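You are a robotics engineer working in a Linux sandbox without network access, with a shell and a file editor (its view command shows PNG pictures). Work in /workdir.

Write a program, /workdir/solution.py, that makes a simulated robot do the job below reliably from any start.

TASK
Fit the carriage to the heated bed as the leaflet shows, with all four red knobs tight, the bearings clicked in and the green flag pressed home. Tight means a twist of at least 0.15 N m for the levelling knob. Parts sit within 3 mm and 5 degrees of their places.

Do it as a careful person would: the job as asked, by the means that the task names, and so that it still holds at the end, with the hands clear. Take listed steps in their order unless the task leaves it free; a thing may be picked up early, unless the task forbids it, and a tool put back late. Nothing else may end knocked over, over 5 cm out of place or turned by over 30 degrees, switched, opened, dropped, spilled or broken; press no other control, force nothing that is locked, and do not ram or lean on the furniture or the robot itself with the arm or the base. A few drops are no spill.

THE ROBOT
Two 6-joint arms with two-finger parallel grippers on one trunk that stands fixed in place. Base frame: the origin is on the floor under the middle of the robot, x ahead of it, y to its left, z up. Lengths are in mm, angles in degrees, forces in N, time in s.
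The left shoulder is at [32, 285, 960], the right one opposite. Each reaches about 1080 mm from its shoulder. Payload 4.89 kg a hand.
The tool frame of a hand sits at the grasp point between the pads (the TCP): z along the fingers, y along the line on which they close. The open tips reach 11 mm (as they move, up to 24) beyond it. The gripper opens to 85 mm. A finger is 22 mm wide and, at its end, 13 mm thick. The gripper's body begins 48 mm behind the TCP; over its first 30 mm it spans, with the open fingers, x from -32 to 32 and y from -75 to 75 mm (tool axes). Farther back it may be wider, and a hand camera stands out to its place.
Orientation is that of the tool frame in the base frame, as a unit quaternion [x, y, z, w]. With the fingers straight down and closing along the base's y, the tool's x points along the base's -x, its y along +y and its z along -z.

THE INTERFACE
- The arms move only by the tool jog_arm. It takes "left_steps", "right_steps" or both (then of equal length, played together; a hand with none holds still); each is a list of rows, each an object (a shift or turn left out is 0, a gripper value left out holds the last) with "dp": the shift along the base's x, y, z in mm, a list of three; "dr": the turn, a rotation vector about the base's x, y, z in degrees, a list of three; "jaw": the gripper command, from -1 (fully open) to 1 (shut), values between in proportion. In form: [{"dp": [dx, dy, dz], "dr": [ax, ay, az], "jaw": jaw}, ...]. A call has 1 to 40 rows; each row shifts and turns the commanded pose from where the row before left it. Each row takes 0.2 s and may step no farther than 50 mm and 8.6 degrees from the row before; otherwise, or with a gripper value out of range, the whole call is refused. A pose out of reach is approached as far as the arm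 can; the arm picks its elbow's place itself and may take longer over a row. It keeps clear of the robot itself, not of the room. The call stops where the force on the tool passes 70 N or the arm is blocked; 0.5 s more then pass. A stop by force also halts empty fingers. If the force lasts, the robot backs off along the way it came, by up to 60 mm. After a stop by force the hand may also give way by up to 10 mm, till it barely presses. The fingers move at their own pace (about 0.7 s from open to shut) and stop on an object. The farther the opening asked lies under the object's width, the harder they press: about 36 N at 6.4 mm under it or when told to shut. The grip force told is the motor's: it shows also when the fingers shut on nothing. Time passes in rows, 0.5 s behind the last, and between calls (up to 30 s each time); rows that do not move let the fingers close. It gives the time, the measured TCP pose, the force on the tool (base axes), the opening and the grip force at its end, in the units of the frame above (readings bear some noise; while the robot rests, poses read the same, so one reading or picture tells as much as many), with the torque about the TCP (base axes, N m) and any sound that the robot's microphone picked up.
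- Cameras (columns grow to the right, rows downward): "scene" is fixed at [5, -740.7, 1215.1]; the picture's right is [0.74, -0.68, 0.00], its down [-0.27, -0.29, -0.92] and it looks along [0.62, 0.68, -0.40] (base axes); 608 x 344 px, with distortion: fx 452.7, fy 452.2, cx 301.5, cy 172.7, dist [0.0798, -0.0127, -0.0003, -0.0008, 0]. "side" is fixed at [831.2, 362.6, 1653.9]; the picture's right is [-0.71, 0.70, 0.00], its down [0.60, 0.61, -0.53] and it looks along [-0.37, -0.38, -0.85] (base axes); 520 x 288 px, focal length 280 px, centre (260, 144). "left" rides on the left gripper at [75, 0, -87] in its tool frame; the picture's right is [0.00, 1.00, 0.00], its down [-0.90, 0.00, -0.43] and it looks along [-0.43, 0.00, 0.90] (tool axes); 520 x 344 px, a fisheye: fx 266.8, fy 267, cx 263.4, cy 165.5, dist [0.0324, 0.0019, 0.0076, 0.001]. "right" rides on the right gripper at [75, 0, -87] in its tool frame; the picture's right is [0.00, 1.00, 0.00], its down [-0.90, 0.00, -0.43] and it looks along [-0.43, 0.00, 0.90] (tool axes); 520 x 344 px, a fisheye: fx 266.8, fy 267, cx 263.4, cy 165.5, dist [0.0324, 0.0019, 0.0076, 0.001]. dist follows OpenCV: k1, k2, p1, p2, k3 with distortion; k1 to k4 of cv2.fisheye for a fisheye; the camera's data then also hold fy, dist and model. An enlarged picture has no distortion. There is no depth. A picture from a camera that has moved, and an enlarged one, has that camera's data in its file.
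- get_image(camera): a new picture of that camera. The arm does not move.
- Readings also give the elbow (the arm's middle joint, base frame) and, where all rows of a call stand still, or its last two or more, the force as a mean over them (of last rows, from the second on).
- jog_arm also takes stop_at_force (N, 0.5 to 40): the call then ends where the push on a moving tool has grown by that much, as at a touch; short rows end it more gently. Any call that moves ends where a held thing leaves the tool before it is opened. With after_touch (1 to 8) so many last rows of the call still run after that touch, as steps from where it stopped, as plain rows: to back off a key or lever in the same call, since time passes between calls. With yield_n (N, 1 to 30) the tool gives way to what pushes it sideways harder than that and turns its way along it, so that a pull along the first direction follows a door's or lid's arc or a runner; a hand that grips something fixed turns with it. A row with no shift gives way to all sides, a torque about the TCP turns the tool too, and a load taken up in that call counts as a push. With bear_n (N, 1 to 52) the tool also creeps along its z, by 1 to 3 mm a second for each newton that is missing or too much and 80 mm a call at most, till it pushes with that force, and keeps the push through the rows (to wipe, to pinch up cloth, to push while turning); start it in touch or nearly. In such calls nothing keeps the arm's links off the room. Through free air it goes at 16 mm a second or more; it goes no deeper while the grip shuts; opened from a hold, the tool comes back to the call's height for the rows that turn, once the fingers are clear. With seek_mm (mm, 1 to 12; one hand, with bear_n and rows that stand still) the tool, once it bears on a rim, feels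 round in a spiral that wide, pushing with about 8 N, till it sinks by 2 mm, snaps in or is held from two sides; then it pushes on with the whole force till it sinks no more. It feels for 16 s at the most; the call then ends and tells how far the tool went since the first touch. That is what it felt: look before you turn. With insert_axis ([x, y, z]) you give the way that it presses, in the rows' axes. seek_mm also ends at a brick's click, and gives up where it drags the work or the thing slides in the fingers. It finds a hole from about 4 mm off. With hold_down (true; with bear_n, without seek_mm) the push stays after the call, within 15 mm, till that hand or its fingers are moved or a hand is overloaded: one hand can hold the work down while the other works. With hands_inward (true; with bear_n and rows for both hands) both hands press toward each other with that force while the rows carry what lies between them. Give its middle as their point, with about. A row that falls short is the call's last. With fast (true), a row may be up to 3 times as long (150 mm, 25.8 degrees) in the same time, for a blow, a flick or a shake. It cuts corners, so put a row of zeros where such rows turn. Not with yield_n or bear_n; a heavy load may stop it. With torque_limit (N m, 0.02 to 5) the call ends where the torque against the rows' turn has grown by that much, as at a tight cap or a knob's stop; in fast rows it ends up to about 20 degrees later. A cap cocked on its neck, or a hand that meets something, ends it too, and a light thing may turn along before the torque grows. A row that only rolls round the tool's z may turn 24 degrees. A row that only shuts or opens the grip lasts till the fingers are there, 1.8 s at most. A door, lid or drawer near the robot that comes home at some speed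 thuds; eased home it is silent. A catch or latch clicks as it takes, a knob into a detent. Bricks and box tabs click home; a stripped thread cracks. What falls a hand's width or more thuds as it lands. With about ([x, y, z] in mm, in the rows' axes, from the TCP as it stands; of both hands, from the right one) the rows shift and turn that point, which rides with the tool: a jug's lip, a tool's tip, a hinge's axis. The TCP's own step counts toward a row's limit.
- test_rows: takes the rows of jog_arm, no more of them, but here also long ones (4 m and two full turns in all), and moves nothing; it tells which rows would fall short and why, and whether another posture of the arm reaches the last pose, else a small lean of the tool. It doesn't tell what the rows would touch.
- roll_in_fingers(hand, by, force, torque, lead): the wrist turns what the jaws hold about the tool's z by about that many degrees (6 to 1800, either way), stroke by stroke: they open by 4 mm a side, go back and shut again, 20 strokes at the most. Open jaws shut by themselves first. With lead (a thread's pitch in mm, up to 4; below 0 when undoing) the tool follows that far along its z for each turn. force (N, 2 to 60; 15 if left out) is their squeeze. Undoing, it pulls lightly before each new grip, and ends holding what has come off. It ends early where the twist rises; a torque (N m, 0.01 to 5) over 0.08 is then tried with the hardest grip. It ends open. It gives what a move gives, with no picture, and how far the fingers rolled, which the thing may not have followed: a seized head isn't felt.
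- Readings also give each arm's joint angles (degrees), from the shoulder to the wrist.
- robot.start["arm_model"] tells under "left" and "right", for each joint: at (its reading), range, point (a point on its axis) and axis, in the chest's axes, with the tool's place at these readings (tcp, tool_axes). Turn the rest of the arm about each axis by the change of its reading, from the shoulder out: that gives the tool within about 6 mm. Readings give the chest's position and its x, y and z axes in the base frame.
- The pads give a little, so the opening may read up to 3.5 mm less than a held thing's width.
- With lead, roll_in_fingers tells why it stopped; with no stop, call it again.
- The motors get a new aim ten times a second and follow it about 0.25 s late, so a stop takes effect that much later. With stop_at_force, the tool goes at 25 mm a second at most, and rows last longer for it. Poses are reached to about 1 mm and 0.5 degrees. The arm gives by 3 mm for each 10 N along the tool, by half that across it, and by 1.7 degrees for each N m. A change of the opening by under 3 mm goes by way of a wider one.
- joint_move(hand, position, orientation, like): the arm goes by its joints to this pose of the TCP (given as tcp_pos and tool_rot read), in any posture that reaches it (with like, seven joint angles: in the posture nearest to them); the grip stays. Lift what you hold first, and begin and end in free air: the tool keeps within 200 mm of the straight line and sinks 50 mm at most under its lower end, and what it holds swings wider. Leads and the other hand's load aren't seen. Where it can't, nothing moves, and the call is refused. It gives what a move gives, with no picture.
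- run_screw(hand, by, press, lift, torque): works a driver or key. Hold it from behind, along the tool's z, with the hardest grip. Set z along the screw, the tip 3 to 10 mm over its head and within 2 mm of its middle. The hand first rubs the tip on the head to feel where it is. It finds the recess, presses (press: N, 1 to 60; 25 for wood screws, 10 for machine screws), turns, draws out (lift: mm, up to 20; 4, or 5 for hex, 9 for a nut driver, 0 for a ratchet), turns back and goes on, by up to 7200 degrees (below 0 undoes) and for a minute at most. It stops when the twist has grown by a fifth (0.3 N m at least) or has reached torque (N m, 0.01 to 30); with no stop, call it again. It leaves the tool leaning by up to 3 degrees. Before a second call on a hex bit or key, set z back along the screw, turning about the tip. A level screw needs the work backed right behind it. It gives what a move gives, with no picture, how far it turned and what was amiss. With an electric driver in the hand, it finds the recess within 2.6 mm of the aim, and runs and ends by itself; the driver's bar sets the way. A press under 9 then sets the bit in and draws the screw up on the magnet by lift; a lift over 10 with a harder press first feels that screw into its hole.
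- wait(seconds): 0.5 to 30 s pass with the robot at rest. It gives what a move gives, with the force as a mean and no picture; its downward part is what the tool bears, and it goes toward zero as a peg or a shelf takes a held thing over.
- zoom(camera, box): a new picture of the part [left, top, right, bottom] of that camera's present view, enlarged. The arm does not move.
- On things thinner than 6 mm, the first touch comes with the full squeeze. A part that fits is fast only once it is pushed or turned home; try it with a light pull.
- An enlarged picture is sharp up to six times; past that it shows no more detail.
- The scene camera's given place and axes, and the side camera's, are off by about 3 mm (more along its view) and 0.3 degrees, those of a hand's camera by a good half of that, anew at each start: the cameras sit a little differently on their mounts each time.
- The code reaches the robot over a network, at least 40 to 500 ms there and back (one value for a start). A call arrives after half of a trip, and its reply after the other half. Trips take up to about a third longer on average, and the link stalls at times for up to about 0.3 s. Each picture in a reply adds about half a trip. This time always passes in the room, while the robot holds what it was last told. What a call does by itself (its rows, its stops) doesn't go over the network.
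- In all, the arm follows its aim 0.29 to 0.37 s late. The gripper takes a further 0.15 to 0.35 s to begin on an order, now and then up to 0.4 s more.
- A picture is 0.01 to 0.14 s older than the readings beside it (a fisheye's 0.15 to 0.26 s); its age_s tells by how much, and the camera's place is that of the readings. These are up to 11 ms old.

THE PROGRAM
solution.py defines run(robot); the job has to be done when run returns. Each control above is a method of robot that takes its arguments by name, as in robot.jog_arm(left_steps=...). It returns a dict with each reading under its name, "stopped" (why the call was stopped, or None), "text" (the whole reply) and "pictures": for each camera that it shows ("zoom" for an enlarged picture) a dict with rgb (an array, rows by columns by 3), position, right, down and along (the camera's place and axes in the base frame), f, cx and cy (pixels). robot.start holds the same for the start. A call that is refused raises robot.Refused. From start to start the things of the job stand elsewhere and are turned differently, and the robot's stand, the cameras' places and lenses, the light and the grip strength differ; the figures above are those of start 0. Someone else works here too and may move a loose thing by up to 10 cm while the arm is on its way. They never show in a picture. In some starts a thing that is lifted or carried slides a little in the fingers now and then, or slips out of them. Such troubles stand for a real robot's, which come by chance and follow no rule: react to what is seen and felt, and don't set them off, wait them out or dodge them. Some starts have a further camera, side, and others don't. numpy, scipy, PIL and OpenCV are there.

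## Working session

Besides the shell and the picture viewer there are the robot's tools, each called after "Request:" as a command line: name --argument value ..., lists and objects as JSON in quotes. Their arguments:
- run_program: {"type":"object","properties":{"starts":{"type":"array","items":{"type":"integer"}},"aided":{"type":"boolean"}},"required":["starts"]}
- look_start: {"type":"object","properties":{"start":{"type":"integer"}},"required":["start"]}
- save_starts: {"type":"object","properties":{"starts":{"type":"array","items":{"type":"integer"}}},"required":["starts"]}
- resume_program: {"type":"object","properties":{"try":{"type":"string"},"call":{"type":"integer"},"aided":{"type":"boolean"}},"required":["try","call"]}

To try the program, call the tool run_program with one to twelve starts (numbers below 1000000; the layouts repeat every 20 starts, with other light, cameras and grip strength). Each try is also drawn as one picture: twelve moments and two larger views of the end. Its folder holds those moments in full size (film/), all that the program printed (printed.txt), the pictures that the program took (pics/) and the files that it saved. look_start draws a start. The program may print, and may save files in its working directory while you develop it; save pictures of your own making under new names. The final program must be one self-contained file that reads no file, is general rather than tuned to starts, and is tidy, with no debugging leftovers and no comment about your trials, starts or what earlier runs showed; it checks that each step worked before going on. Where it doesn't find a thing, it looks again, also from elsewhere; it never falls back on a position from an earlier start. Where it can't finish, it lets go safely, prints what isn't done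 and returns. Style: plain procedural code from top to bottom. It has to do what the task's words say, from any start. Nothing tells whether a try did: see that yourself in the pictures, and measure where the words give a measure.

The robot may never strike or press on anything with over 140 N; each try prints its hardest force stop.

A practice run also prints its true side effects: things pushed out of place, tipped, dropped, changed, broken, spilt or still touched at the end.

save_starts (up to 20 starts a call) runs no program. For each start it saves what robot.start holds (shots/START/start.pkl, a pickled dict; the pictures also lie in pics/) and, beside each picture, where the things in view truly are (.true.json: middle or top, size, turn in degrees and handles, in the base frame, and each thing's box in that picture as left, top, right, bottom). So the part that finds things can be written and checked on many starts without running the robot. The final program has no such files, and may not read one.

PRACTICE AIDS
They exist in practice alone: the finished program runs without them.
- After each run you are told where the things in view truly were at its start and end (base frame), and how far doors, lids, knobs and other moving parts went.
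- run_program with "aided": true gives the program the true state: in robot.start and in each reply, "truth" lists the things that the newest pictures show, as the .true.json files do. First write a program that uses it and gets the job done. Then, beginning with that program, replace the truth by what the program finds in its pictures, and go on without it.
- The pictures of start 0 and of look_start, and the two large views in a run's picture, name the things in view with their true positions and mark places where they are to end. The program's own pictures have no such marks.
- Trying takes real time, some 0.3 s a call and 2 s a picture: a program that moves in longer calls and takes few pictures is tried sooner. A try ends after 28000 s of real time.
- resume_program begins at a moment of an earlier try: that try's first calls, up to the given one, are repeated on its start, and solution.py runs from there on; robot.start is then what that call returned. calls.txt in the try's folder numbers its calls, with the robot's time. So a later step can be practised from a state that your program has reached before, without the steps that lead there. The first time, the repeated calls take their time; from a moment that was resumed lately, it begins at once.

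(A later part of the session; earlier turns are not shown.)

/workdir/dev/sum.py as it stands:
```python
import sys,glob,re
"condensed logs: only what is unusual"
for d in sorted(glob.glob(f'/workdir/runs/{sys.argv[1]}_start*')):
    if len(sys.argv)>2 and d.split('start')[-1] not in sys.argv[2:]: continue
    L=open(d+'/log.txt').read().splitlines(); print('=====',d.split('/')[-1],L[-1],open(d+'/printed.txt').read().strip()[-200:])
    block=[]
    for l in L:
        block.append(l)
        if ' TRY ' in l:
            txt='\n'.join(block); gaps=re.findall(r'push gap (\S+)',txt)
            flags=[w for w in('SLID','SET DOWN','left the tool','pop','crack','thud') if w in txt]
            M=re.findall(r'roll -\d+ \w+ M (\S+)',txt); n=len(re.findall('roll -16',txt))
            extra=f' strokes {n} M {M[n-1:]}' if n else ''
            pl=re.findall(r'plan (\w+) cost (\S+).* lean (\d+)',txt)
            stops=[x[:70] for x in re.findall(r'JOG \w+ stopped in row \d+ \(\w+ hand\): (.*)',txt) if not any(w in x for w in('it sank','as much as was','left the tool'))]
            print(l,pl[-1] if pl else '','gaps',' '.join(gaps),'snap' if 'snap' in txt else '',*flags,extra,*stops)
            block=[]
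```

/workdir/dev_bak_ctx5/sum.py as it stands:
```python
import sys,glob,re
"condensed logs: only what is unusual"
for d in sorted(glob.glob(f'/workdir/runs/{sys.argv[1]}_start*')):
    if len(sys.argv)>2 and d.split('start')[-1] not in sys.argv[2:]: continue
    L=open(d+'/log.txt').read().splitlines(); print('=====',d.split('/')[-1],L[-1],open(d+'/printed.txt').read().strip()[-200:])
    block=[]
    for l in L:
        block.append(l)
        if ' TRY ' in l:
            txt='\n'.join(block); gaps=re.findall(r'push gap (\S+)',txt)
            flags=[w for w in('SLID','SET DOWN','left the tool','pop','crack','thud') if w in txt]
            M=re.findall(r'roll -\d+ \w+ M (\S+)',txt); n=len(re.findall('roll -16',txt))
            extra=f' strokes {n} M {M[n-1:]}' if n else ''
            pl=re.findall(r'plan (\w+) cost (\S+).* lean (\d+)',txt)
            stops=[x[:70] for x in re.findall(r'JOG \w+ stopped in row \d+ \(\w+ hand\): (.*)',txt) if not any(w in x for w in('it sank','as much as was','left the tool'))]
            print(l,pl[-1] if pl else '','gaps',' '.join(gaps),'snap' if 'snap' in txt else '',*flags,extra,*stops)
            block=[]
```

Request:
run_program --starts '[125,126,128,129,130,131,132,133,134,135,136,137]'

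```text
start 125: the program ran to its end; ended at 1901 s after 841 calls; force stops 0; side effects: none; picture: runs/024_start125/film.png
truly, at the start (base frame, mm): strain relief middle [578.0, -196.0, 748.0], turned -96.0 degrees; short spacer middle [213.0, -224.0, 747.0], turned 146.0 degrees; long spacer middle [365.0, -292.0, 749.0], turned 69.0 degrees; long spacer middle [302.0, -252.0, 749.0], turned -98.0 degrees; long spacer middle [481.0, -209.0, 749.0], turned -92.0 degrees; bed carriage middle [349.0, 184.0, 751.0], turned 79.0 degrees; linear bearing middle [479.0, -9.0, 747.0], turned -68.0 degrees; linear bearing middle [589.0, 181.0, 748.0], turned -25.0 degrees; linear bearing middle [488.0, -124.0, 747.0], turned -37.0 degrees; levelling knob middle [446.0, -290.0, 745.0], turned -70.0 degrees; levelling knob middle [291.0, -308.0, 745.0], turned -55.0 degrees; levelling knob middle [519.0, -315.0, 745.0], turned -157.0 degrees; levelling knob middle [387.0, -376.0, 745.0], turned 130.0 degrees; end stop flag middle [542.0, 201.0, 758.0], turned 61.0 degrees; bed leaflet middle [731.0, -93.0, 873.0], turned -97.0 degrees; bearing rest middle [546.0, 23.0, 749.0], turned -82.0 degrees
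truly, at the end (base frame, mm): strain relief middle [424.0, -11.0, 754.0], turned -90.0 degrees; short spacer middle [423.0, -2.0, 757.0], turned -123.0 degrees; long spacer middle [267.0, -2.0, 755.0], turned 34.0 degrees; long spacer middle [422.0, -158.0, 755.0], turned -127.0 degrees; long spacer middle [266.0, -158.0, 755.0], turned -158.0 degrees; bed carriage middle [344.0, -80.0, 775.0], turned -90.0 degrees; linear bearing middle [378.0, -48.0, 777.0], turned -90.0 degrees; linear bearing middle [310.0, -80.0, 778.0], turned 90.0 degrees; linear bearing middle [378.0, -112.0, 778.0], turned 90.0 degrees; levelling knob middle [423.0, -2.0, 773.0], turned -112.0 degrees; levelling knob middle [267.0, -157.0, 773.0], turned -86.0 degrees; levelling knob middle [423.0, -158.0, 773.0], turned -165.0 degrees; levelling knob middle [267.0, -1.0, 773.0], turned 134.0 degrees; end stop flag middle [323.0, -30.0, 787.0], turned 90.0 degrees; gear train base middle [310.0, 630.0, 779.0], turned -90.0 degrees; bridge pillar middle [438.0, 580.0, 764.0], turned 90.0 degrees
All parts are fitted.

start 126: the program ran to its end; ended at 1654 s after 785 calls; force stops 0; side effects: none; picture: runs/024_start126/film.png
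truly, at the start (base frame, mm): strain relief middle [520.0, -49.0, 748.0], turned 171.0 degrees; short spacer middle [622.0, -59.0, 747.0], turned -136.0 degrees; long spacer middle [516.0, -148.0, 749.0], turned -32.0 degrees; long spacer middle [562.0, -158.0, 749.0], turned -129.0 degrees; long spacer middle [669.0, -63.0, 749.0], turned -62.0 degrees; bed carriage middle [813.0, 350.0, 751.0], turned -48.0 degrees; linear bearing middle [735.0, 45.0, 747.0], turned -138.0 degrees; linear bearing middle [722.0, -48.0, 747.0], turned -171.0 degrees; linear bearing middle [946.0, 277.0, 747.0], turned -11.0 degrees; levelling knob middle [597.0, -117.0, 745.0], turned 135.0 degrees; levelling knob middle [491.0, 77.0, 745.0], turned 151.0 degrees; levelling knob middle [405.0, -13.0, 745.0], turned -46.0 degrees; levelling knob middle [571.0, -12.0, 745.0], turned 33.0 degrees; end stop flag middle [582.0, -219.0, 758.0], turned 150.0 degrees; heated bed middle [647.0, 159.0, 761.0], turned -135.0 degrees; bed leaflet middle [880.0, -142.0, 873.0], turned -143.0 degrees
truly, at the end (base frame, mm): strain relief middle [751.0, 151.0, 754.0], turned -135.0 degrees; short spacer middle [757.0, 158.0, 757.0], turned -45.0 degrees; long spacer middle [647.0, 269.0, 755.0], turned -27.0 degrees; long spacer middle [536.0, 159.0, 755.0], turned 35.0 degrees; long spacer middle [646.0, 49.0, 755.0], turned -88.0 degrees; bed carriage middle [647.0, 159.0, 775.0], turned -135.0 degrees; linear bearing middle [649.0, 112.0, 778.0], turned 46.0 degrees; linear bearing middle [694.0, 157.0, 777.0], turned -135.0 degrees; linear bearing middle [623.0, 183.0, 778.0], turned 45.0 degrees; levelling knob middle [647.0, 48.0, 773.0], turned 126.0 degrees; levelling knob middle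 [757.0, 158.0, 773.0], turned -50.0 degrees; levelling knob middle [647.0, 269.0, 773.0], turned -53.0 degrees; levelling knob middle [537.0, 159.0, 773.0], turned -116.0 degrees; end stop flag middle [667.0, 210.0, 787.0], turned -135.0 degrees
All parts are fitted.

start 128: the program ran to its end; ended at 1983 s after 872 calls; force stops 0; side effects: none; picture: runs/024_start128/film.png
truly, at the start (base frame, mm): strain relief middle [562.0, -161.0, 748.0], turned 76.0 degrees; short spacer middle [441.0, -109.0, 747.0], turned 22.0 degrees; long spacer middle [486.0, -162.0, 749.0], turned 3.0 degrees; long spacer middle [543.0, -93.0, 749.0], turned 42.0 degrees; long spacer middle [609.0, -70.0, 749.0], turned -143.0 degrees; bed carriage middle [740.0, 264.0, 751.0], turned 31.0 degrees; linear bearing middle [708.0, -6.0, 754.0], turned -44.0 degrees; linear bearing middle [944.0, 125.0, 747.0], turned -143.0 degrees; linear bearing middle [801.0, 124.0, 747.0], turned -136.0 degrees; levelling knob middle [400.0, -63.0, 745.0], turned -123.0 degrees; levelling knob middle [442.0, -223.0, 745.0], turned 75.0 degrees; levelling knob middle [470.0, -18.0, 745.0], turned 69.0 degrees; levelling knob middle [350.0, 4.0, 745.0], turned 144.0 degrees; end stop flag middle [525.0, -122.0, 758.0], turned 52.0 degrees; bed leaflet middle [852.0, -175.0, 873.0], turned -147.0 degrees; heated bed middle [576.0, 88.0, 761.0], turned -135.0 degrees
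truly, at the end (base frame, mm): strain relief middle [681.0, 81.0, 754.0], turned -136.0 degrees; short spacer middle [687.0, 88.0, 757.0], turned 28.0 degrees; long spacer middle [576.0, 199.0, 755.0], turned -1.0 degrees; long spacer middle [466.0, 88.0, 755.0], turned -20.0 degrees; long spacer middle [576.0, -22.0, 755.0], turned -141.0 degrees; bed carriage middle [577.0, 88.0, 775.0], turned -135.0 degrees; linear bearing middle [553.0, 112.0, 778.0], turned -134.0 degrees; linear bearing middle [623.0, 87.0, 777.0], turned -135.0 degrees; linear bearing middle [578.0, 42.0, 778.0], turned -135.0 degrees; levelling knob middle [466.0, 88.0, 773.0], turned 106.0 degrees; levelling knob middle [577.0, 198.0, 773.0], turned 67.0 degrees; levelling knob middle [687.0, 88.0, 773.0], turned 77.0 degrees; levelling knob middle [577.0, -22.0, 773.0], turned 115.0 degrees; end stop flag middle [596.0, 139.0, 787.0], turned -135.0 degrees
All parts are fitted.

start 129: the program ran to its end; ended at 1792 s after 831 calls; force stops 0; side effects: none; picture: runs/024_start129/film.png
truly, at the start (base frame, mm): strain relief middle [624.0, -105.0, 748.0], turned 178.0 degrees; short spacer middle [619.0, -23.0, 747.0], turned 67.0 degrees; long spacer middle [355.0, -73.0, 749.0], turned 98.0 degrees; long spacer middle [319.0, 84.0, 749.0], turned 99.0 degrees; long spacer middle [532.0, -69.0, 749.0], turned 79.0 degrees; bed carriage middle [428.0, 335.0, 751.0], turned -87.0 degrees; linear bearing middle [503.0, 215.0, 747.0], turned -3.0 degrees; linear bearing middle [662.0, 59.0, 747.0], turned 101.0 degrees; linear bearing middle [560.0, 272.0, 747.0], turned 117.0 degrees; levelling knob middle [523.0, -172.0, 745.0], turned 158.0 degrees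; levelling knob middle [623.0, -163.0, 745.0], turned -53.0 degrees; levelling knob middle [449.0, -111.0, 745.0], turned -162.0 degrees; levelling knob middle [353.0, -164.0, 745.0], turned 177.0 degrees; end stop flag middle [692.0, -39.0, 758.0], turned 88.0 degrees; bed leaflet middle [794.0, 195.0, 873.0], turned -90.0 degrees; bearing rest middle [620.0, 175.0, 749.0], turned -90.0 degrees
truly, at the end (base frame, mm): strain relief middle [524.0, 139.0, 754.0], turned -90.0 degrees; short spacer middle [522.0, 149.0, 757.0], turned -7.0 degrees; long spacer middle [366.0, 148.0, 755.0], turned -23.0 degrees; long spacer middle [522.0, -8.0, 755.0], turned 66.0 degrees; long spacer middle [367.0, -7.0, 755.0], turned -37.0 degrees; bed carriage middle [444.0, 70.0, 775.0], turned -90.0 degrees; linear bearing middle [478.0, 102.0, 777.0], turned -90.0 degrees; linear bearing middle [410.0, 70.0, 778.0], turned 90.0 degrees; linear bearing middle [478.0, 38.0, 778.0], turned 90.0 degrees; levelling knob middle [522.0, -8.0, 773.0], turned 110.0 degrees; levelling knob middle [366.0, 148.0, 773.0], turned -143.0 degrees; levelling knob middle [522.0, 148.0, 773.0], turned 151.0 degrees; levelling knob middle [366.0, -8.0, 773.0], turned 165.0 degrees; end stop flag middle [421.0, 120.0, 787.0], turned 90.0 degrees; double gear middle [375.0, 580.0, 749.0], turned -59.0 degrees; gear spacer middle [355.0, 505.0, 753.0], turned 90.0 degrees
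All parts are fitted.

start 130: the program ran to its end; ended at 1642 s after 815 calls; force stops 0; side effects: none; picture: runs/024_start130/film.png
truly, at the start (base frame, mm): strain relief middle [599.0, -157.0, 748.0], turned 84.0 degrees; short spacer middle [514.0, -152.0, 747.0], turned -22.0 degrees; long spacer middle [496.0, -187.0, 749.0], turned 90.0 degrees; long spacer middle [456.0, -174.0, 749.0], turned -140.0 degrees; long spacer middle [519.0, -117.0, 749.0], turned -100.0 degrees; bed carriage middle [446.0, 289.0, 751.0], turned -101.0 degrees; linear bearing middle [579.0, 83.0, 747.0], turned -57.0 degrees; linear bearing middle [598.0, -79.0, 747.0], turned 136.0 degrees; linear bearing middle [709.0, 291.0, 747.0], turned 166.0 degrees; levelling knob middle [371.0, -275.0, 745.0], turned -111.0 degrees; levelling knob middle [344.0, -186.0, 745.0], turned -49.0 degrees; levelling knob middle [584.0, -260.0, 745.0], turned -81.0 degrees; levelling knob middle [453.0, -289.0, 745.0], turned 58.0 degrees; end stop flag middle [638.0, -186.0, 758.0], turned 28.0 degrees; bearing rest middle [620.0, 125.0, 749.0], turned -90.0 degrees; bed leaflet middle [809.0, -2.0, 873.0], turned -85.0 degrees
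truly, at the end (base frame, mm): strain relief middle [525.0, 90.0, 754.0], turned -90.0 degrees; short spacer middle [524.0, 99.0, 757.0], turned -156.0 degrees; long spacer middle [368.0, 98.0, 755.0], turned 93.0 degrees; long spacer middle [367.0, -58.0, 755.0], turned -143.0 degrees; long spacer middle [523.0, -57.0, 755.0], turned -125.0 degrees; bed carriage middle [445.0, 21.0, 775.0], turned -90.0 degrees; linear bearing middle [479.0, -11.0, 778.0], turned -90.0 degrees; linear bearing middle [479.0, 53.0, 777.0], turned 89.0 degrees; linear bearing middle [411.0, 21.0, 778.0], turned 89.0 degrees; levelling knob middle [367.0, -57.0, 773.0], turned -74.0 degrees; levelling knob middle [523.0, 99.0, 773.0], turned -70.0 degrees; levelling knob middle [367.0, 99.0, 773.0], turned -102.0 degrees; levelling knob middle [523.0, -57.0, 773.0], turned 38.0 degrees; end stop flag middle [424.0, 71.0, 787.0], turned 90.0 degrees; double gear middle [375.0, 530.0, 749.0], turned -59.0 degrees; gear train base middle [410.0, 730.0, 779.0], turned -90.0 degrees
All parts are fitted.

start 131: the program ran to its end; ended at 1887 s after 780 calls; force stops 0; side effects: none; picture: runs/024_start131/film.png
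truly, at the start (base frame, mm): strain relief middle [500.0, -162.0, 748.0], turned 8.0 degrees; short spacer middle [563.0, -197.0, 747.0], turned 7.0 degrees; long spacer middle [409.0, -130.0, 749.0], turned -59.0 degrees; long spacer middle [305.0, -106.0, 749.0], turned 139.0 degrees; long spacer middle [617.0, -171.0, 749.0], turned 117.0 degrees; bed carriage middle [408.0, 266.0, 751.0], turned 174.0 degrees; linear bearing middle [538.0, 378.0, 747.0], turned -88.0 degrees; linear bearing middle [592.0, 319.0, 747.0], turned -41.0 degrees; linear bearing middle [541.0, 223.0, 747.0], turned -87.0 degrees; levelling knob middle [491.0, -224.0, 745.0], turned 117.0 degrees; levelling knob middle [356.0, -261.0, 745.0], turned 75.0 degrees; levelling knob middle [706.0, -192.0, 745.0], turned -71.0 degrees; levelling knob middle [427.0, -195.0, 745.0], turned -91.0 degrees; end stop flag middle [574.0, 165.0, 758.0], turned -78.0 degrees; bed leaflet middle [769.0, 102.0, 873.0], turned -88.0 degrees; bearing rest middle [620.0, 125.0, 749.0], turned -90.0 degrees
truly, at the end (base frame, mm): strain relief middle [523.0, 89.0, 754.0], turned -89.0 degrees; short spacer middle [523.0, 98.0, 757.0], turned -79.0 degrees; long spacer middle [522.0, -58.0, 755.0], turned -70.0 degrees; long spacer middle [366.0, -58.0, 755.0], turned -174.0 degrees; long spacer middle [367.0, 98.0, 755.0], turned 135.0 degrees; bed carriage middle [444.0, 21.0, 775.0], turned -90.0 degrees; linear bearing middle [410.0, 21.0, 778.0], turned 91.0 degrees; linear bearing middle [478.0, 53.0, 777.0], turned -90.0 degrees; linear bearing middle [478.0, -11.0, 778.0], turned -90.0 degrees; levelling knob middle [367.0, -58.0, 773.0], turned 104.0 degrees; levelling knob middle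 [523.0, -58.0, 773.0], turned 37.0 degrees; levelling knob middle [367.0, 98.0, 773.0], turned -83.0 degrees; levelling knob middle [523.0, 98.0, 773.0], turned -125.0 degrees; end stop flag middle [422.0, 71.0, 787.0], turned -90.0 degrees; double gear middle [375.0, 530.0, 749.0], turned -59.0 degrees; gear train base middle [410.0, 730.0, 779.0], turned -90.0 degrees
All parts are fitted.

start 132: the program ran to its end; ended at 1749 s after 832 calls; force stops 0; side effects: none; picture: runs/024_start132/film.png
truly, at the start (base frame, mm): strain relief middle [601.0, -184.0, 748.0], turned -9.0 degrees; short spacer middle [576.0, -243.0, 747.0], turned -142.0 degrees; long spacer middle [529.0, -190.0, 749.0], turned -42.0 degrees; long spacer middle [653.0, -135.0, 749.0], turned -137.0 degrees; long spacer middle [373.0, -296.0, 749.0], turned -36.0 degrees; bed carriage middle [471.0, 243.0, 751.0], turned -4.0 degrees; linear bearing middle [719.0, 8.0, 747.0], turned -127.0 degrees; linear bearing middle [607.0, 152.0, 747.0], turned -161.0 degrees; linear bearing middle [385.0, -193.0, 747.0], turned -60.0 degrees; levelling knob middle [450.0, -242.0, 745.0], turned 138.0 degrees; levelling knob middle [390.0, -352.0, 745.0], turned -47.0 degrees; levelling knob middle [709.0, -288.0, 745.0], turned -113.0 degrees; levelling knob middle [614.0, -324.0, 745.0], turned -65.0 degrees; end stop flag middle [355.0, -12.0, 758.0], turned -170.0 degrees; bearing rest middle [670.0, 75.0, 749.0], turned -90.0 degrees; bed leaflet middle [878.0, -46.0, 873.0], turned -86.0 degrees
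truly, at the end (base frame, mm): strain relief middle [574.0, 39.0, 754.0], turned -90.0 degrees; short spacer middle [573.0, 48.0, 757.0], turned -41.0 degrees; long spacer middle [572.0, -109.0, 755.0], turned -78.0 degrees; long spacer middle [416.0, -109.0, 755.0], turned -137.0 degrees; long spacer middle [416.0, 48.0, 755.0], turned -62.0 degrees; bed carriage middle [494.0, -30.0, 775.0], turned -90.0 degrees; linear bearing middle [460.0, -30.0, 778.0], turned 91.0 degrees; linear bearing middle [528.0, 2.0, 777.0], turned 90.0 degrees; linear bearing middle [528.0, -62.0, 778.0], turned 90.0 degrees; levelling knob middle [573.0, 48.0, 773.0], turned 103.0 degrees; levelling knob middle [417.0, 48.0, 773.0], turned -35.0 degrees; levelling knob middle [572.0, -108.0, 773.0], turned -130.0 degrees; levelling knob middle [416.0, -108.0, 773.0], turned -51.0 degrees; end stop flag middle [472.0, 20.0, 787.0], turned -90.0 degrees; gear train base middle [460.0, 680.0, 779.0], turned -90.0 degrees; double gear middle [425.0, 480.0, 749.0], turned -59.0 degrees
All parts are fitted.

start 133: the program ran to its end; ended at 1952 s after 861 calls; force stops 0; side effects: none; picture: runs/024_start133/film.png
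truly, at the start (base frame, mm): strain relief middle [737.0, -132.0, 748.0], turned -57.0 degrees; short spacer middle [718.0, -30.0, 747.0], turned 81.0 degrees; long spacer middle [658.0, -33.0, 749.0], turned 86.0 degrees; long spacer middle [420.0, -135.0, 749.0], turned -37.0 degrees; long spacer middle [392.0, -92.0, 749.0], turned -152.0 degrees; bed carriage middle [476.0, 343.0, 751.0], turned -4.0 degrees; linear bearing middle [656.0, 5.0, 748.0], turned -18.0 degrees; linear bearing middle [632.0, 391.0, 747.0], turned 48.0 degrees; linear bearing middle [479.0, 205.0, 747.0], turned 169.0 degrees; levelling knob middle [488.0, -226.0, 745.0], turned 25.0 degrees; levelling knob middle [460.0, -79.0, 745.0], turned -129.0 degrees; levelling knob middle [650.0, -141.0, 745.0], turned 16.0 degrees; levelling knob middle [576.0, -132.0, 745.0], turned 54.0 degrees; end stop flag middle [609.0, 235.0, 758.0], turned -82.0 degrees; bearing rest middle [670.0, 175.0, 749.0], turned -90.0 degrees; heated bed middle [495.0, 70.0, 761.0], turned -90.0 degrees
truly, at the end (base frame, mm): strain relief middle [574.0, 139.0, 754.0], turned -90.0 degrees; short spacer middle [574.0, 148.0, 757.0], turned 30.0 degrees; long spacer middle [417.0, -7.0, 755.0], turned 133.0 degrees; long spacer middle [418.0, 148.0, 755.0], turned 77.0 degrees; long spacer middle [574.0, -7.0, 755.0], turned 114.0 degrees; bed carriage middle [495.0, 70.0, 775.0], turned -90.0 degrees; linear bearing middle [461.0, 70.0, 778.0], turned -91.0 degrees; linear bearing middle [529.0, 102.0, 777.0], turned -90.0 degrees; linear bearing middle [529.0, 38.0, 778.0], turned 90.0 degrees; levelling knob middle [417.0, 148.0, 773.0], turned 11.0 degrees; levelling knob middle [573.0, 148.0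, 773.0], turned -162.0 degrees; levelling knob middle [574.0, -8.0, 773.0], turned -15.0 degrees; levelling knob middle [418.0, -8.0, 773.0], turned -22.0 degrees; end stop flag middle [473.0, 120.0, 787.0], turned -90.0 degrees; double gear middle [425.0, 580.0, 749.0], turned -59.0 degrees; gear spacer middle [405.0, 505.0, 753.0], turned 90.0 degrees
All parts are fitted.

start 134: the program ran to its end; ended at 1361 s after 562 calls; force stops 0; side effects: none; picture: runs/024_start134/film.png
truly, at the start (base frame, mm): strain relief middle [446.0, -263.0, 748.0], turned -152.0 degrees; short spacer middle [263.0, -60.0, 747.0], turned -54.0 degrees; long spacer middle [487.0, 154.0, 749.0], turned -83.0 degrees; long spacer middle [531.0, -107.0, 749.0], turned -75.0 degrees; long spacer middle [367.0, -113.0, 749.0], turned -150.0 degrees; bed carriage middle [389.0, 289.0, 751.0], turned 77.0 degrees; linear bearing middle [648.0, -50.0, 748.0], turned -134.0 degrees; linear bearing middle [635.0, 112.0, 748.0], turned 97.0 degrees; linear bearing middle [518.0, 41.0, 748.0], turned -134.0 degrees; levelling knob middle [351.0, -207.0, 745.0], turned 25.0 degrees; levelling knob middle [541.0, -195.0, 745.0], turned -149.0 degrees; levelling knob middle [452.0, -140.0, 745.0], turned -173.0 degrees; levelling knob middle [384.0, -273.0, 745.0], turned 175.0 degrees; end stop flag middle [357.0, -154.0, 758.0], turned 75.0 degrees; bed leaflet middle [781.0, 33.0, 873.0], turned -79.0 degrees; bearing rest middle [570.0, 125.0, 749.0], turned -90.0 degrees
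truly, at the end (base frame, mm): strain relief middle [474.0, 89.0, 754.0], turned -90.0 degrees; short spacer middle [473.0, 98.0, 757.0], turned -129.0 degrees; long spacer middle [318.0, -58.0, 755.0], turned 142.0 degrees; long spacer middle [318.0, 97.0, 755.0], turned -139.0 degrees; long spacer middle [474.0, -58.0, 755.0], turned -170.0 degrees; bed carriage middle [385.0, 301.0, 751.0], turned 90.0 degrees; linear bearing middle [648.0, -50.0, 748.0], turned -134.0 degrees; linear bearing middle [635.0, 112.0, 748.0], turned 97.0 degrees; linear bearing middle [518.0, 41.0, 748.0], turned -134.0 degrees; levelling knob middle [351.0, -207.0, 745.0], turned 25.0 degrees; levelling knob middle [541.0, -195.0, 745.0], turned -149.0 degrees; levelling knob middle [452.0, -140.0, 745.0], turned -173.0 degrees; levelling knob middle [384.0, -273.0, 745.0], turned 175.0 degrees; end stop flag middle [357.0, -154.0, 758.0], turned 75.0 degrees; double gear middle [325.0, 530.0, 749.0], turned -59.0 degrees; gear train base middle [360.0, 730.0, 779.0], turned -90.0 degrees
Not done: the carriage could not be fitted. Still to be fitted: carriage, knob, knob, knob, knob, bearing, bearing, bearing, flag.

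start 135: the program ran to its end; ended at 1809 s after 801 calls; force stops 0; side effects: none; picture: runs/024_start135/film.png
truly, at the start (base frame, mm): strain relief middle [661.0, -220.0, 748.0], turned 171.0 degrees; short spacer middle [251.0, -261.0, 747.0], turned 75.0 degrees; long spacer middle [509.0, 196.0, 749.0], turned 148.0 degrees; long spacer middle [606.0, -112.0, 749.0], turned 67.0 degrees; long spacer middle [395.0, -220.0, 749.0], turned 99.0 degrees; bed carriage middle [368.0, 244.0, 751.0], turned -81.0 degrees; linear bearing middle [564.0, 208.0, 751.0], turned 9.0 degrees; linear bearing middle [588.0, 326.0, 747.0], turned -45.0 degrees; linear bearing middle [627.0, 37.0, 755.0], turned -82.0 degrees; levelling knob middle [382.0, -163.0, 745.0], turned 16.0 degrees; levelling knob middle [314.0, -269.0, 745.0], turned -149.0 degrees; levelling knob middle [526.0, -137.0, 745.0], turned 175.0 degrees; levelling knob middle [527.0, -219.0, 745.0], turned 68.0 degrees; end stop flag middle [539.0, -30.0, 758.0], turned -150.0 degrees; bearing rest middle [620.0, 84.0, 749.0], turned -82.0 degrees; bed leaflet middle [782.0, 72.0, 873.0], turned -89.0 degrees
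truly, at the end (base frame, mm): strain relief middle [474.0, 89.0, 754.0], turned -91.0 degrees; short spacer middle [472.0, 98.0, 757.0], turned 150.0 degrees; long spacer middle [473.0, -58.0, 755.0], turned -123.0 degrees; long spacer middle [316.0, 98.0, 755.0], turned 51.0 degrees; long spacer middle [317.0, -59.0, 755.0], turned 154.0 degrees; bed carriage middle [395.0, 19.0, 775.0], turned -90.0 degrees; linear bearing middle [429.0, 51.0, 777.0], turned -90.0 degrees; linear bearing middle [361.0, 19.0, 778.0], turned -91.0 degrees; linear bearing middle [429.0, -13.0, 778.0], turned -91.0 degrees; levelling knob middle [473.0, 98.0, 773.0], turned -17.0 degrees; levelling knob middle [317.0, 98.0, 773.0], turned 169.0 degrees; levelling knob middle [317.0, -58.0, 773.0], turned 172.0 degrees; levelling knob middle [473.0, -58.0, 773.0], turned 27.0 degrees; end stop flag middle [373.0, 69.0, 787.0], turned -90.0 degrees; double gear middle [325.0, 530.0, 749.0], turned -59.0 degrees; gear train base middle [360.0, 730.0, 779.0], turned -90.0 degrees
All parts are fitted.

start 136: the program ran to its end; ended at 1764 s after 815 calls; force stops 0; side effects: none; picture: runs/024_start136/film.png
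truly, at the start (base frame, mm): strain relief middle [538.0, -250.0, 748.0], turned 138.0 degrees; short spacer middle [453.0, -272.0, 747.0], turned 76.0 degrees; long spacer middle [521.0, -11.0, 749.0], turned -60.0 degrees; long spacer middle [329.0, -124.0, 749.0], turned -107.0 degrees; long spacer middle [261.0, -182.0, 749.0], turned 152.0 degrees; bed carriage middle [373.0, 248.0, 751.0], turned -86.0 degrees; linear bearing middle [619.0, 179.0, 747.0], turned -120.0 degrees; linear bearing middle [504.0, 298.0, 747.0], turned -124.0 degrees; linear bearing middle [434.0, -121.0, 747.0], turned -179.0 degrees; levelling knob middle [421.0, -210.0, 745.0], turned -116.0 degrees; levelling knob middle [292.0, -297.0, 745.0], turned 16.0 degrees; levelling knob middle [347.0, -212.0, 745.0], turned 2.0 degrees; levelling knob middle [608.0, -109.0, 745.0], turned 83.0 degrees; end stop flag middle [489.0, -136.0, 758.0], turned -146.0 degrees; bearing rest middle [570.0, 125.0, 749.0], turned -90.0 degrees; bed leaflet middle [771.0, 53.0, 873.0], turned -88.0 degrees
truly, at the end (base frame, mm): strain relief middle [474.0, 88.0, 754.0], turned -90.0 degrees; short spacer middle [473.0, 98.0, 757.0], turned -2.0 degrees; long spacer middle [472.0, -59.0, 755.0], turned -73.0 degrees; long spacer middle [316.0, -59.0, 755.0], turned -84.0 degrees; long spacer middle [317.0, 97.0, 755.0], turned -154.0 degrees; bed carriage middle [394.0, 20.0, 775.0], turned -90.0 degrees; linear bearing middle [428.0, 52.0, 777.0], turned -90.0 degrees; linear bearing middle [360.0, 20.0, 778.0], turned 90.0 degrees; linear bearing middle [428.0, -12.0, 778.0], turned -90.0 degrees; levelling knob middle [473.0, 97.0, 773.0], turned -140.0 degrees; levelling knob middle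 [317.0, 97.0, 773.0], turned 10.0 degrees; levelling knob middle [317.0, -59.0, 773.0], turned -30.0 degrees; levelling knob middle [473.0, -59.0, 773.0], turned 91.0 degrees; end stop flag middle [372.0, 70.0, 787.0], turned -90.0 degrees; double gear middle [325.0, 530.0, 749.0], turned -59.0 degrees; gear train base middle [360.0, 730.0, 779.0], turned -90.0 degrees
All parts are fitted.

start 137: the program ran to its end; ended at 2066 s after 883 calls; force stops 0; side effects: none; picture: runs/024_start137/film.png
truly, at the start (base frame, mm): strain relief middle [557.0, -129.0, 748.0], turned -3.0 degrees; short spacer middle [386.0, -149.0, 747.0], turned 0.0 degrees; long spacer middle [433.0, -146.0, 749.0], turned 165.0 degrees; long spacer middle [486.0, -150.0, 749.0], turned -122.0 degrees; long spacer middle [682.0, -277.0, 749.0], turned 10.0 degrees; bed carriage middle [473.0, 282.0, 751.0], turned -103.0 degrees; linear bearing middle [718.0, 68.0, 751.0], turned 163.0 degrees; linear bearing middle [625.0, 338.0, 747.0], turned 18.0 degrees; linear bearing middle [677.0, -170.0, 747.0], turned -161.0 degrees; levelling knob middle [551.0, -225.0, 745.0], turned 171.0 degrees; levelling knob middle [398.0, -201.0, 745.0], turned -93.0 degrees; levelling knob middle [695.0, -106.0, 745.0], turned 133.0 degrees; levelling knob middle [528.0, -301.0, 745.0], turned 54.0 degrees; end stop flag middle [744.0, 236.0, 758.0], turned 11.0 degrees; heated bed middle [495.0, 20.0, 761.0], turned -90.0 degrees; bearing rest middle [676.0, 95.0, 749.0], turned -85.0 degrees
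truly, at the end (base frame, mm): strain relief middle [573.0, 89.0, 754.0], turned -89.0 degrees; short spacer middle [572.0, 98.0, 757.0], turned 92.0 degrees; long spacer middle [417.0, -59.0, 755.0], turned 119.0 degrees; long spacer middle [573.0, -58.0, 755.0], turned -145.0 degrees; long spacer middle [417.0, 97.0, 755.0], turned 151.0 degrees; bed carriage middle [495.0, 20.0, 775.0], turned -90.0 degrees; linear bearing middle [461.0, 21.0, 778.0], turned -90.0 degrees; linear bearing middle [529.0, -12.0, 778.0], turned -89.0 degrees; linear bearing middle [529.0, 52.0, 777.0], turned -90.0 degrees; levelling knob middle [573.0, -58.0, 773.0], turned -55.0 degrees; levelling knob middle [417.0, -58.0, 773.0], turned -149.0 degrees; levelling knob middle [573.0, 98.0, 773.0], turned -170.0 degrees; levelling knob middle [417.0, 98.0, 773.0], turned -55.0 degrees; end stop flag middle [474.0, 70.0, 787.0], turned -90.0 degrees; double gear middle [425.0, 530.0, 749.0], turned -59.0 degrees; gear train base middle [460.0, 730.0, 779.0], turned -90.0 degrees
All parts are fitted.
```

```bash
cd /workdir; grep -n "TRY" runs/024_start134/log.txt | head -30; sed -n '/TRY long spacer ok/,$p' runs/024_start134/log.txt | tail -n +22 | cut -c1-220 | head -90
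```

```text
19:186 TRY strain relief ok
29:245 TRY short spacer ok
41:307 TRY long spacer ok
51:372 TRY long spacer ok
63:441 TRY long spacer ok
72:504 TRY carriage FAILED
82:564 TRY carriage FAILED
92:623 TRY carriage FAILED
102:682 TRY carriage FAILED
112:742 TRY carriage FAILED
122:802 TRY carriage FAILED
132:861 TRY carriage FAILED
142:920 TRY carriage FAILED
152:980 TRY carriage FAILED
162:1041 TRY carriage FAILED
172:1101 TRY carriage FAILED
182:1163 TRY carriage FAILED
192:1223 TRY carriage FAILED
202:1286 TRY carriage FAILED
212:1348 TRY carriage FAILED
441   seated long spacer [0.2,0.3,-0.0]
441 TRY long spacer ok
456   locate carriage #53 sc 0.62 True [388.6,287.8,740.0][-0.0,-0.0,76.7] top 761.8 cpu 2
456   plan left cost 2.3 w 36 open 47 lean 0 cpu 0
463     pick_up #54 share 0.84 col 1.00
467     pick_up #55 share 0.83 col 1.00
475   pick True open 36.1
482   inhand #56 steady 0.75 SLID lost d [-3.3,0.2,0.1][-0.1,-0.2,-0.1]
497   push gap -0.1 xy [0.9,0.2] F [0.75, -0.35, -2.97] []
504   SET DOWN
504 TRY carriage FAILED
509   stock #57 cpu 2 [('ca', 0.57), ('kn', 0.78), ('kn', 0.75), ('kn', 0.62), ('kn', 0.61), ('fl', 0.55), ('be', 0.36), ('be', 0.34), ('be', 0.32)]
517   locate carriage #59 sc 0.57 True [385.6,278.8,740.0][-0.0,-0.0,89.8] top 761.8 cpu 2
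517   plan left cost 2.2 w 36 open 47 lean 0 cpu 0
524     pick_up #60 share 0.77 col 1.00
527     pick_up #61 share 0.83 col 1.00
536   pick True open 35.8
543   inhand #62 steady 0.35 SLID lost d [-1.1,-0.3,0.0][0.0,-0.2,-0.2]
557   push gap 5.5 xy [0.2,-0.1] F [0.4, 0.07, -3.17] []
564   SET DOWN
564 TRY carriage FAILED
569   stock #63 cpu 2 [('ca', 0.62), ('kn', 0.78), ('kn', 0.75), ('kn', 0.62), ('kn', 0.61), ('fl', 0.55), ('be', 0.36), ('be', 0.34), ('be', 0.32)]
576   locate carriage #65 sc 0.62 True [384.6,298.6,740.0][-0.0,-0.0,89.9] top 761.8 cpu 1
576   plan left cost 2.3 w 36 open 47 lean 0 cpu 0
583     pick_up #66 share 0.80 col 1.00
587     pick_up #67 share 0.81 col 1.00
595   pick True open 36.1
602   inhand #68 steady 0.40 SLID lost d [-1.9,0.5,0.0][-0.0,-0.6,-0.3]
616   push gap 4.6 xy [-1.3,0.2] F [0.67, -0.03, -2.93] []
623   SET DOWN
623 TRY carriage FAILED
628   stock #69 cpu 2 [('ca', 0.56), ('kn', 0.78), ('kn', 0.75), ('kn', 0.62), ('kn', 0.61), ('fl', 0.55), ('be', 0.36), ('be', 0.34), ('be', 0.32)]
635   locate carriage #71 sc 0.56 True [383.2,298.9,740.0][-0.0,-0.0,90.0] top 761.8 cpu 1
635   plan left cost 2.3 w 36 open 47 lean 0 cpu 0
642     pick_up #72 share 0.78 col 1.00
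645     pick_up #73 share 0.70 col 1.00
654   pick True open 36.0
661   inhand #74 steady 0.53 SLID lost d [-2.8,-0.7,0.0][0.3,-0.9,-0.0]
676   push gap 2.3 xy [-1.2,0.8] F [0.43, 0.01, -3.0] []
682   SET DOWN
682 TRY carriage FAILED
687   stock #75 cpu 2 [('ca', 0.6), ('kn', 0.78), ('kn', 0.75), ('kn', 0.62), ('kn', 0.61), ('fl', 0.55), ('be', 0.36), ('be', 0.34), ('be', 0.32)]
695   locate carriage #77 sc 0.60 True [383.3,299.4,740.0][-0.0,-0.0,89.9] top 761.8 cpu 1
695   plan left cost 2.3 w 36 open 47 lean 0 cpu 0
701     pick_up #78 share 0.79 col 1.00
705     pick_up #79 share 0.77 col 1.00
713   pick True open 36.1
720   inhand #80 steady 0.77 SLID lost d [-3.3,0.4,0.0][-0.1,-0.2,-0.1]
736   push gap 0.3 xy [1.3,-2.5] F [0.47, -0.33, -2.98] []
742   SET DOWN
742 TRY carriage FAILED
747   stock #81 cpu 2 [('ca', 0.58), ('kn', 0.78), ('kn', 0.75), ('kn', 0.62), ('kn', 0.61), ('fl', 0.55), ('be', 0.36), ('be', 0.34), ('be', 0.32)]
755   locate carriage #83 sc 0.58 True [385.9,296.2,740.0][-0.0,-0.0,89.7] top 761.8 cpu 2
755   plan left cost 2.3 w 36 open 47 lean 0 cpu 0
761     pick_up #84 share 0.82 col 1.00
765     pick_up #85 share 0.71 col 1.00
773   pick True open 36.3
780   inhand #86 steady 0.77 SLID lost d [-3.5,0.1,0.0][-0.1,-0.2,-0.3]
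795   push gap -0.1 xy [1.2,1.6] F [0.31, 0.06, -2.72] []
802   SET DOWN
802 TRY carriage FAILED
807   stock #87 cpu 2 [('ca', 0.57), ('kn', 0.78), ('kn', 0.75), ('kn', 0.62), ('kn', 0.61), ('fl', 0.55), ('be', 0.36), ('be', 0.34), ('be', 0.32)]
814   locate carriage #89 sc 0.57 True [386.3,300.3,740.0][-0.0,-0.0,90.1] top 761.8 cpu 2
814   plan left cost 2.3 w 36 open 47 lean 0 cpu 0
821     pick_up #90 share 0.79 col 1.00
825     pick_up #91 share 0.74 col 1.00
834   pick True open 35.9
840   inhand #92 steady 0.35 SLID lost d [-1.6,-0.5,0.0][-0.0,-0.1,0.1]
854   push gap 6.7 xy [-1.3,0.1] F [0.51, -0.02, -3.11] []
861   SET DOWN
861 TRY carriage FAILED
866   stock #93 cpu 2 [('ca', 0.58), ('kn', 0.78), ('kn', 0.75), ('kn', 0.62), ('kn', 0.61), ('fl', 0.55), ('be', 0.36), ('be', 0.34), ('be', 0.32)]
874   locate carriage #95 sc 0.58 True [383.4,298.9,740.0][-0.0,-0.0,90.0] top 761.8 cpu 2
874   plan left cost 2.3 w 36 open 47 lean 0 cpu 0
880     pick_up #96 share 0.86 col 1.00
884     pick_up #97 share 0.80 col 1.00
892   pick True open 36.0
900   inhand #98 steady 0.74 SLID lost d [-3.1,0.3,0.1][-0.1,-0.4,-0.2]
914   push gap 6.8 xy [-0.9,0.7] F [0.72, 0.17, -3.05] []
920   SET DOWN
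920 TRY carriage FAILED
925   stock #99 cpu 2 [('ca', 0.59), ('kn', 0.78), ('kn', 0.75), ('kn', 0.62), ('kn', 0.61), ('fl', 0.55), ('be', 0.36), ('be', 0.34), ('be', 0.32)]
932   locate carriage #101 sc 0.59 True [383.5,299.3,740.0][-0.0,0.0,89.9] top 761.8 cpu 1
932   plan left cost 2.3 w 36 open 47 lean 0 cpu 0
939     pick_up #102 share 0.77 col 1.00
943     pick_up #103 share 0.75 col 1.00
951   pick True open 36.1
958   inhand #104 steady 0.73 SLID lost d [-3.4,-0.1,0.0][-0.1,-0.5,-0.1]
974   push gap 0.3 xy [-1.3,-0.5] F [0.4, 0.21, -3.0] []
980   SET DOWN
```

```bash
cd /workdir; python3 dev/sum.py 024 | grep -E "=====|FAILED|SLID|SET DOWN|left the tool|pop|crack|thud" | grep -v "carriage FAILED" | cut -c1-200; for d in runs/024_*; do grep -h "roll" $d/log.txt | awk '{print}' | grep -c . ; done | tr '\n' ' '
```

```text
===== 024_start125 1901 END cpu 89 All parts are fitted.
===== 024_start126 1654 END cpu 70 All parts are fitted.
===== 024_start128 1983 END cpu 161 All parts are fitted.
237 TRY short spacer FAILED ('right', '3.0', '0') gaps   
772 TRY knob FAILED ('left', '0.8', '0') gaps   left the tool 
1498 TRY bearing FAILED ('left', '13.1', '20') gaps   
1538 TRY bearing FAILED ('left', '12.2', '10') gaps   
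1573 TRY bearing FAILED ('left', '10.1', '10') gaps   
1617 TRY bearing FAILED ('left', '10.7', '13') gaps   
1668 TRY bearing FAILED ('left', '11.1', '34') gaps   left the tool 
1904 TRY bearing ok ('left', '9.6', '32') gaps 0.3 -0.5 snap SLID 
===== 024_start129 1792 END cpu 79 All parts are fitted.
178 TRY strain relief FAILED ('right', '2.9', '0') gaps 0.1  SET DOWN 
===== 024_start130 1642 END cpu 74 All parts are fitted.
692 TRY knob FAILED ('right', '0.8', '0') gaps   
1497 TRY bearing FAILED  gaps   
===== 024_start131 1887 END cpu 65 All parts are fitted.
===== 024_start132 1749 END cpu 68 All parts are fitted.
===== 024_start133 1952 END cpu 75 All parts are fitted.
328 TRY long spacer FAILED ('left', '2.0', '0') gaps -2.9  SLID SET DOWN 
1399 TRY knob FAILED ('right', '1.1', '0') gaps   left the tool 
===== 024_start134 1361 END cpu 149 Not done: the carriage could not be fitted. Still to be fitted: carriage, knob, knob, knob, knob, bearing, bearing, bearing, flag.
===== 024_start135 1809 END cpu 65 All parts are fitted.
1654 TRY bearing ok ('left', '6.1', '10') gaps -1.0 -0.9 snap pop 
===== 024_start136 1764 END cpu 102 All parts are fitted.
988 TRY knob FAILED ('right', '1.1', '0') gaps   
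1525 TRY bearing FAILED ('left', '10.8', '32') gaps   
===== 024_start137 2066 END cpu 101 All parts are fitted.
1050 TRY knob FAILED ('right', '1.5', '0') gaps   left the tool 
1757 TRY bearing FAILED  gaps   
1822 TRY bearing FAILED  gaps   
66 60 44 58 51 48 57 54 0 51 46 48 
```

```bash
cd /workdir; python3 dev/show.py /tmp/a.png 3 480 024_start134 55 56 56r 62 62r 80; grep -h -A3 "locate carriage" runs/02[14]_start*/log.txt | grep -c . ; for d in runs/02[14]_start*; do sed -n '/locate carriage/,/TRY carriage/p' $d/log.txt | grep -E "plan|inhand" | head -3 | tr '\n' ' ' | cut -c1-260; echo; done
```

```text
174
481   plan left cost 1.3 w 36 open 47 lean 0 cpu 0 509   inhand #56 steady 0.73  d [-1.7,-0.7,0.0][0.1,-0.5,-0.1] 

460   plan left cost 0.8 w 36 open 47 lean 0 cpu 0 483   inhand #56 steady 0.84  d [0.1,-1.5,0.0][0.2,-0.5,0.1] 

463   plan left cost 1.3 w 36 open 47 lean 0 cpu 0 488   inhand #62 steady 0.77  d [-0.6,-0.9,0.0][-0.0,0.0,-0.0] 

414   plan left cost 0.8 w 36 open 47 lean 0 cpu 0 436   inhand #56 steady 0.73  d [-0.4,1.5,-0.0][0.1,0.5,-0.0] 

456   plan left cost 1.6 w 36 open 47 lean 0 cpu 0 484   plan left cost 2.4 w 36 open 47 lean 0 cpu 0 512   inhand #60 steady 0.84  d [-0.5,-1.3,-0.0][0.2,0.0,0.0] 

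424   plan left cost 1.6 w 36 open 47 lean 0 cpu 0 451   inhand #56 steady 0.81  d [-2.2,0.6,0.0][0.0,-0.1,0.1] 

464   plan left cost 1.7 w 36 open 47 lean 0 cpu 0 491   inhand #56 steady 0.87 SLID lost d [-2.8,-1.0,-0.0][-0.2,-0.0,-0.1] 528   plan left cost 1.8 w 36 open 47 lean 0 cpu 0 

442   plan left cost 0.9 w 36 open 47 lean 0 cpu 0 467   inhand #55 steady 0.71  d [-1.3,-1.6,0.0][0.1,-0.3,0.1] 

499   plan left cost 1.4 w 36 open 47 lean 0 cpu 0 528   inhand #61 steady 0.87  d [-1.2,-2.0,0.0][0.0,-0.3,0.0] 

496   plan left cost 0.7 w 36 open 47 lean 0 cpu 0 518   inhand #61 steady 0.76  d [0.3,0.6,0.0][-0.1,-0.1,0.0] 

413   plan left cost 0.7 w 36 open 47 lean 0 cpu 0 436   inhand #56 steady 0.80  d [0.1,-0.4,0.0][-0.0,-0.2,-0.2] 

487   plan left cost 1.3 w 36 open 47 lean 0 cpu 0 517   inhand #56 steady 0.75  d [0.8,0.0,0.0][0.0,-0.3,0.0] 

440   plan left cost 1.3 w 36 open 47 lean 0 cpu 0 465   inhand #56 steady 0.77  d [1.5,0.6,0.0][0.0,-0.4,0.2] 

541   plan left cost 1.1 w 36 open 47 lean 0 cpu 0 569   inhand #62 steady 0.84  d [-1.7,-1.5,0.1][-0.2,-0.1,-0.0] 

456   plan left cost 2.3 w 36 open 47 lean 0 cpu 0 482   inhand #56 steady 0.75 SLID lost d [-3.3,0.2,0.1][-0.1,-0.2,-0.1] 517   plan left cost 2.2 w 36 open 47 lean 0 cpu 0 

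476   plan left cost 0.8 w 36 open 47 lean 0 cpu 0 501   inhand #56 steady 0.83  d [0.1,-0.5,0.0][0.0,0.2,-0.1] 

449   plan left cost 0.8 w 36 open 47 lean 0 cpu 0 472   inhand #56 steady 0.77  d [-0.5,-1.0,0.0][0.1,-0.3,0.1] 

464   plan left cost 0.7 w 36 open 47 lean 0 cpu 0 488   inhand #56 steady 0.71  d [0.3,-0.4,0.1][0.1,-0.7,0.1] 
```

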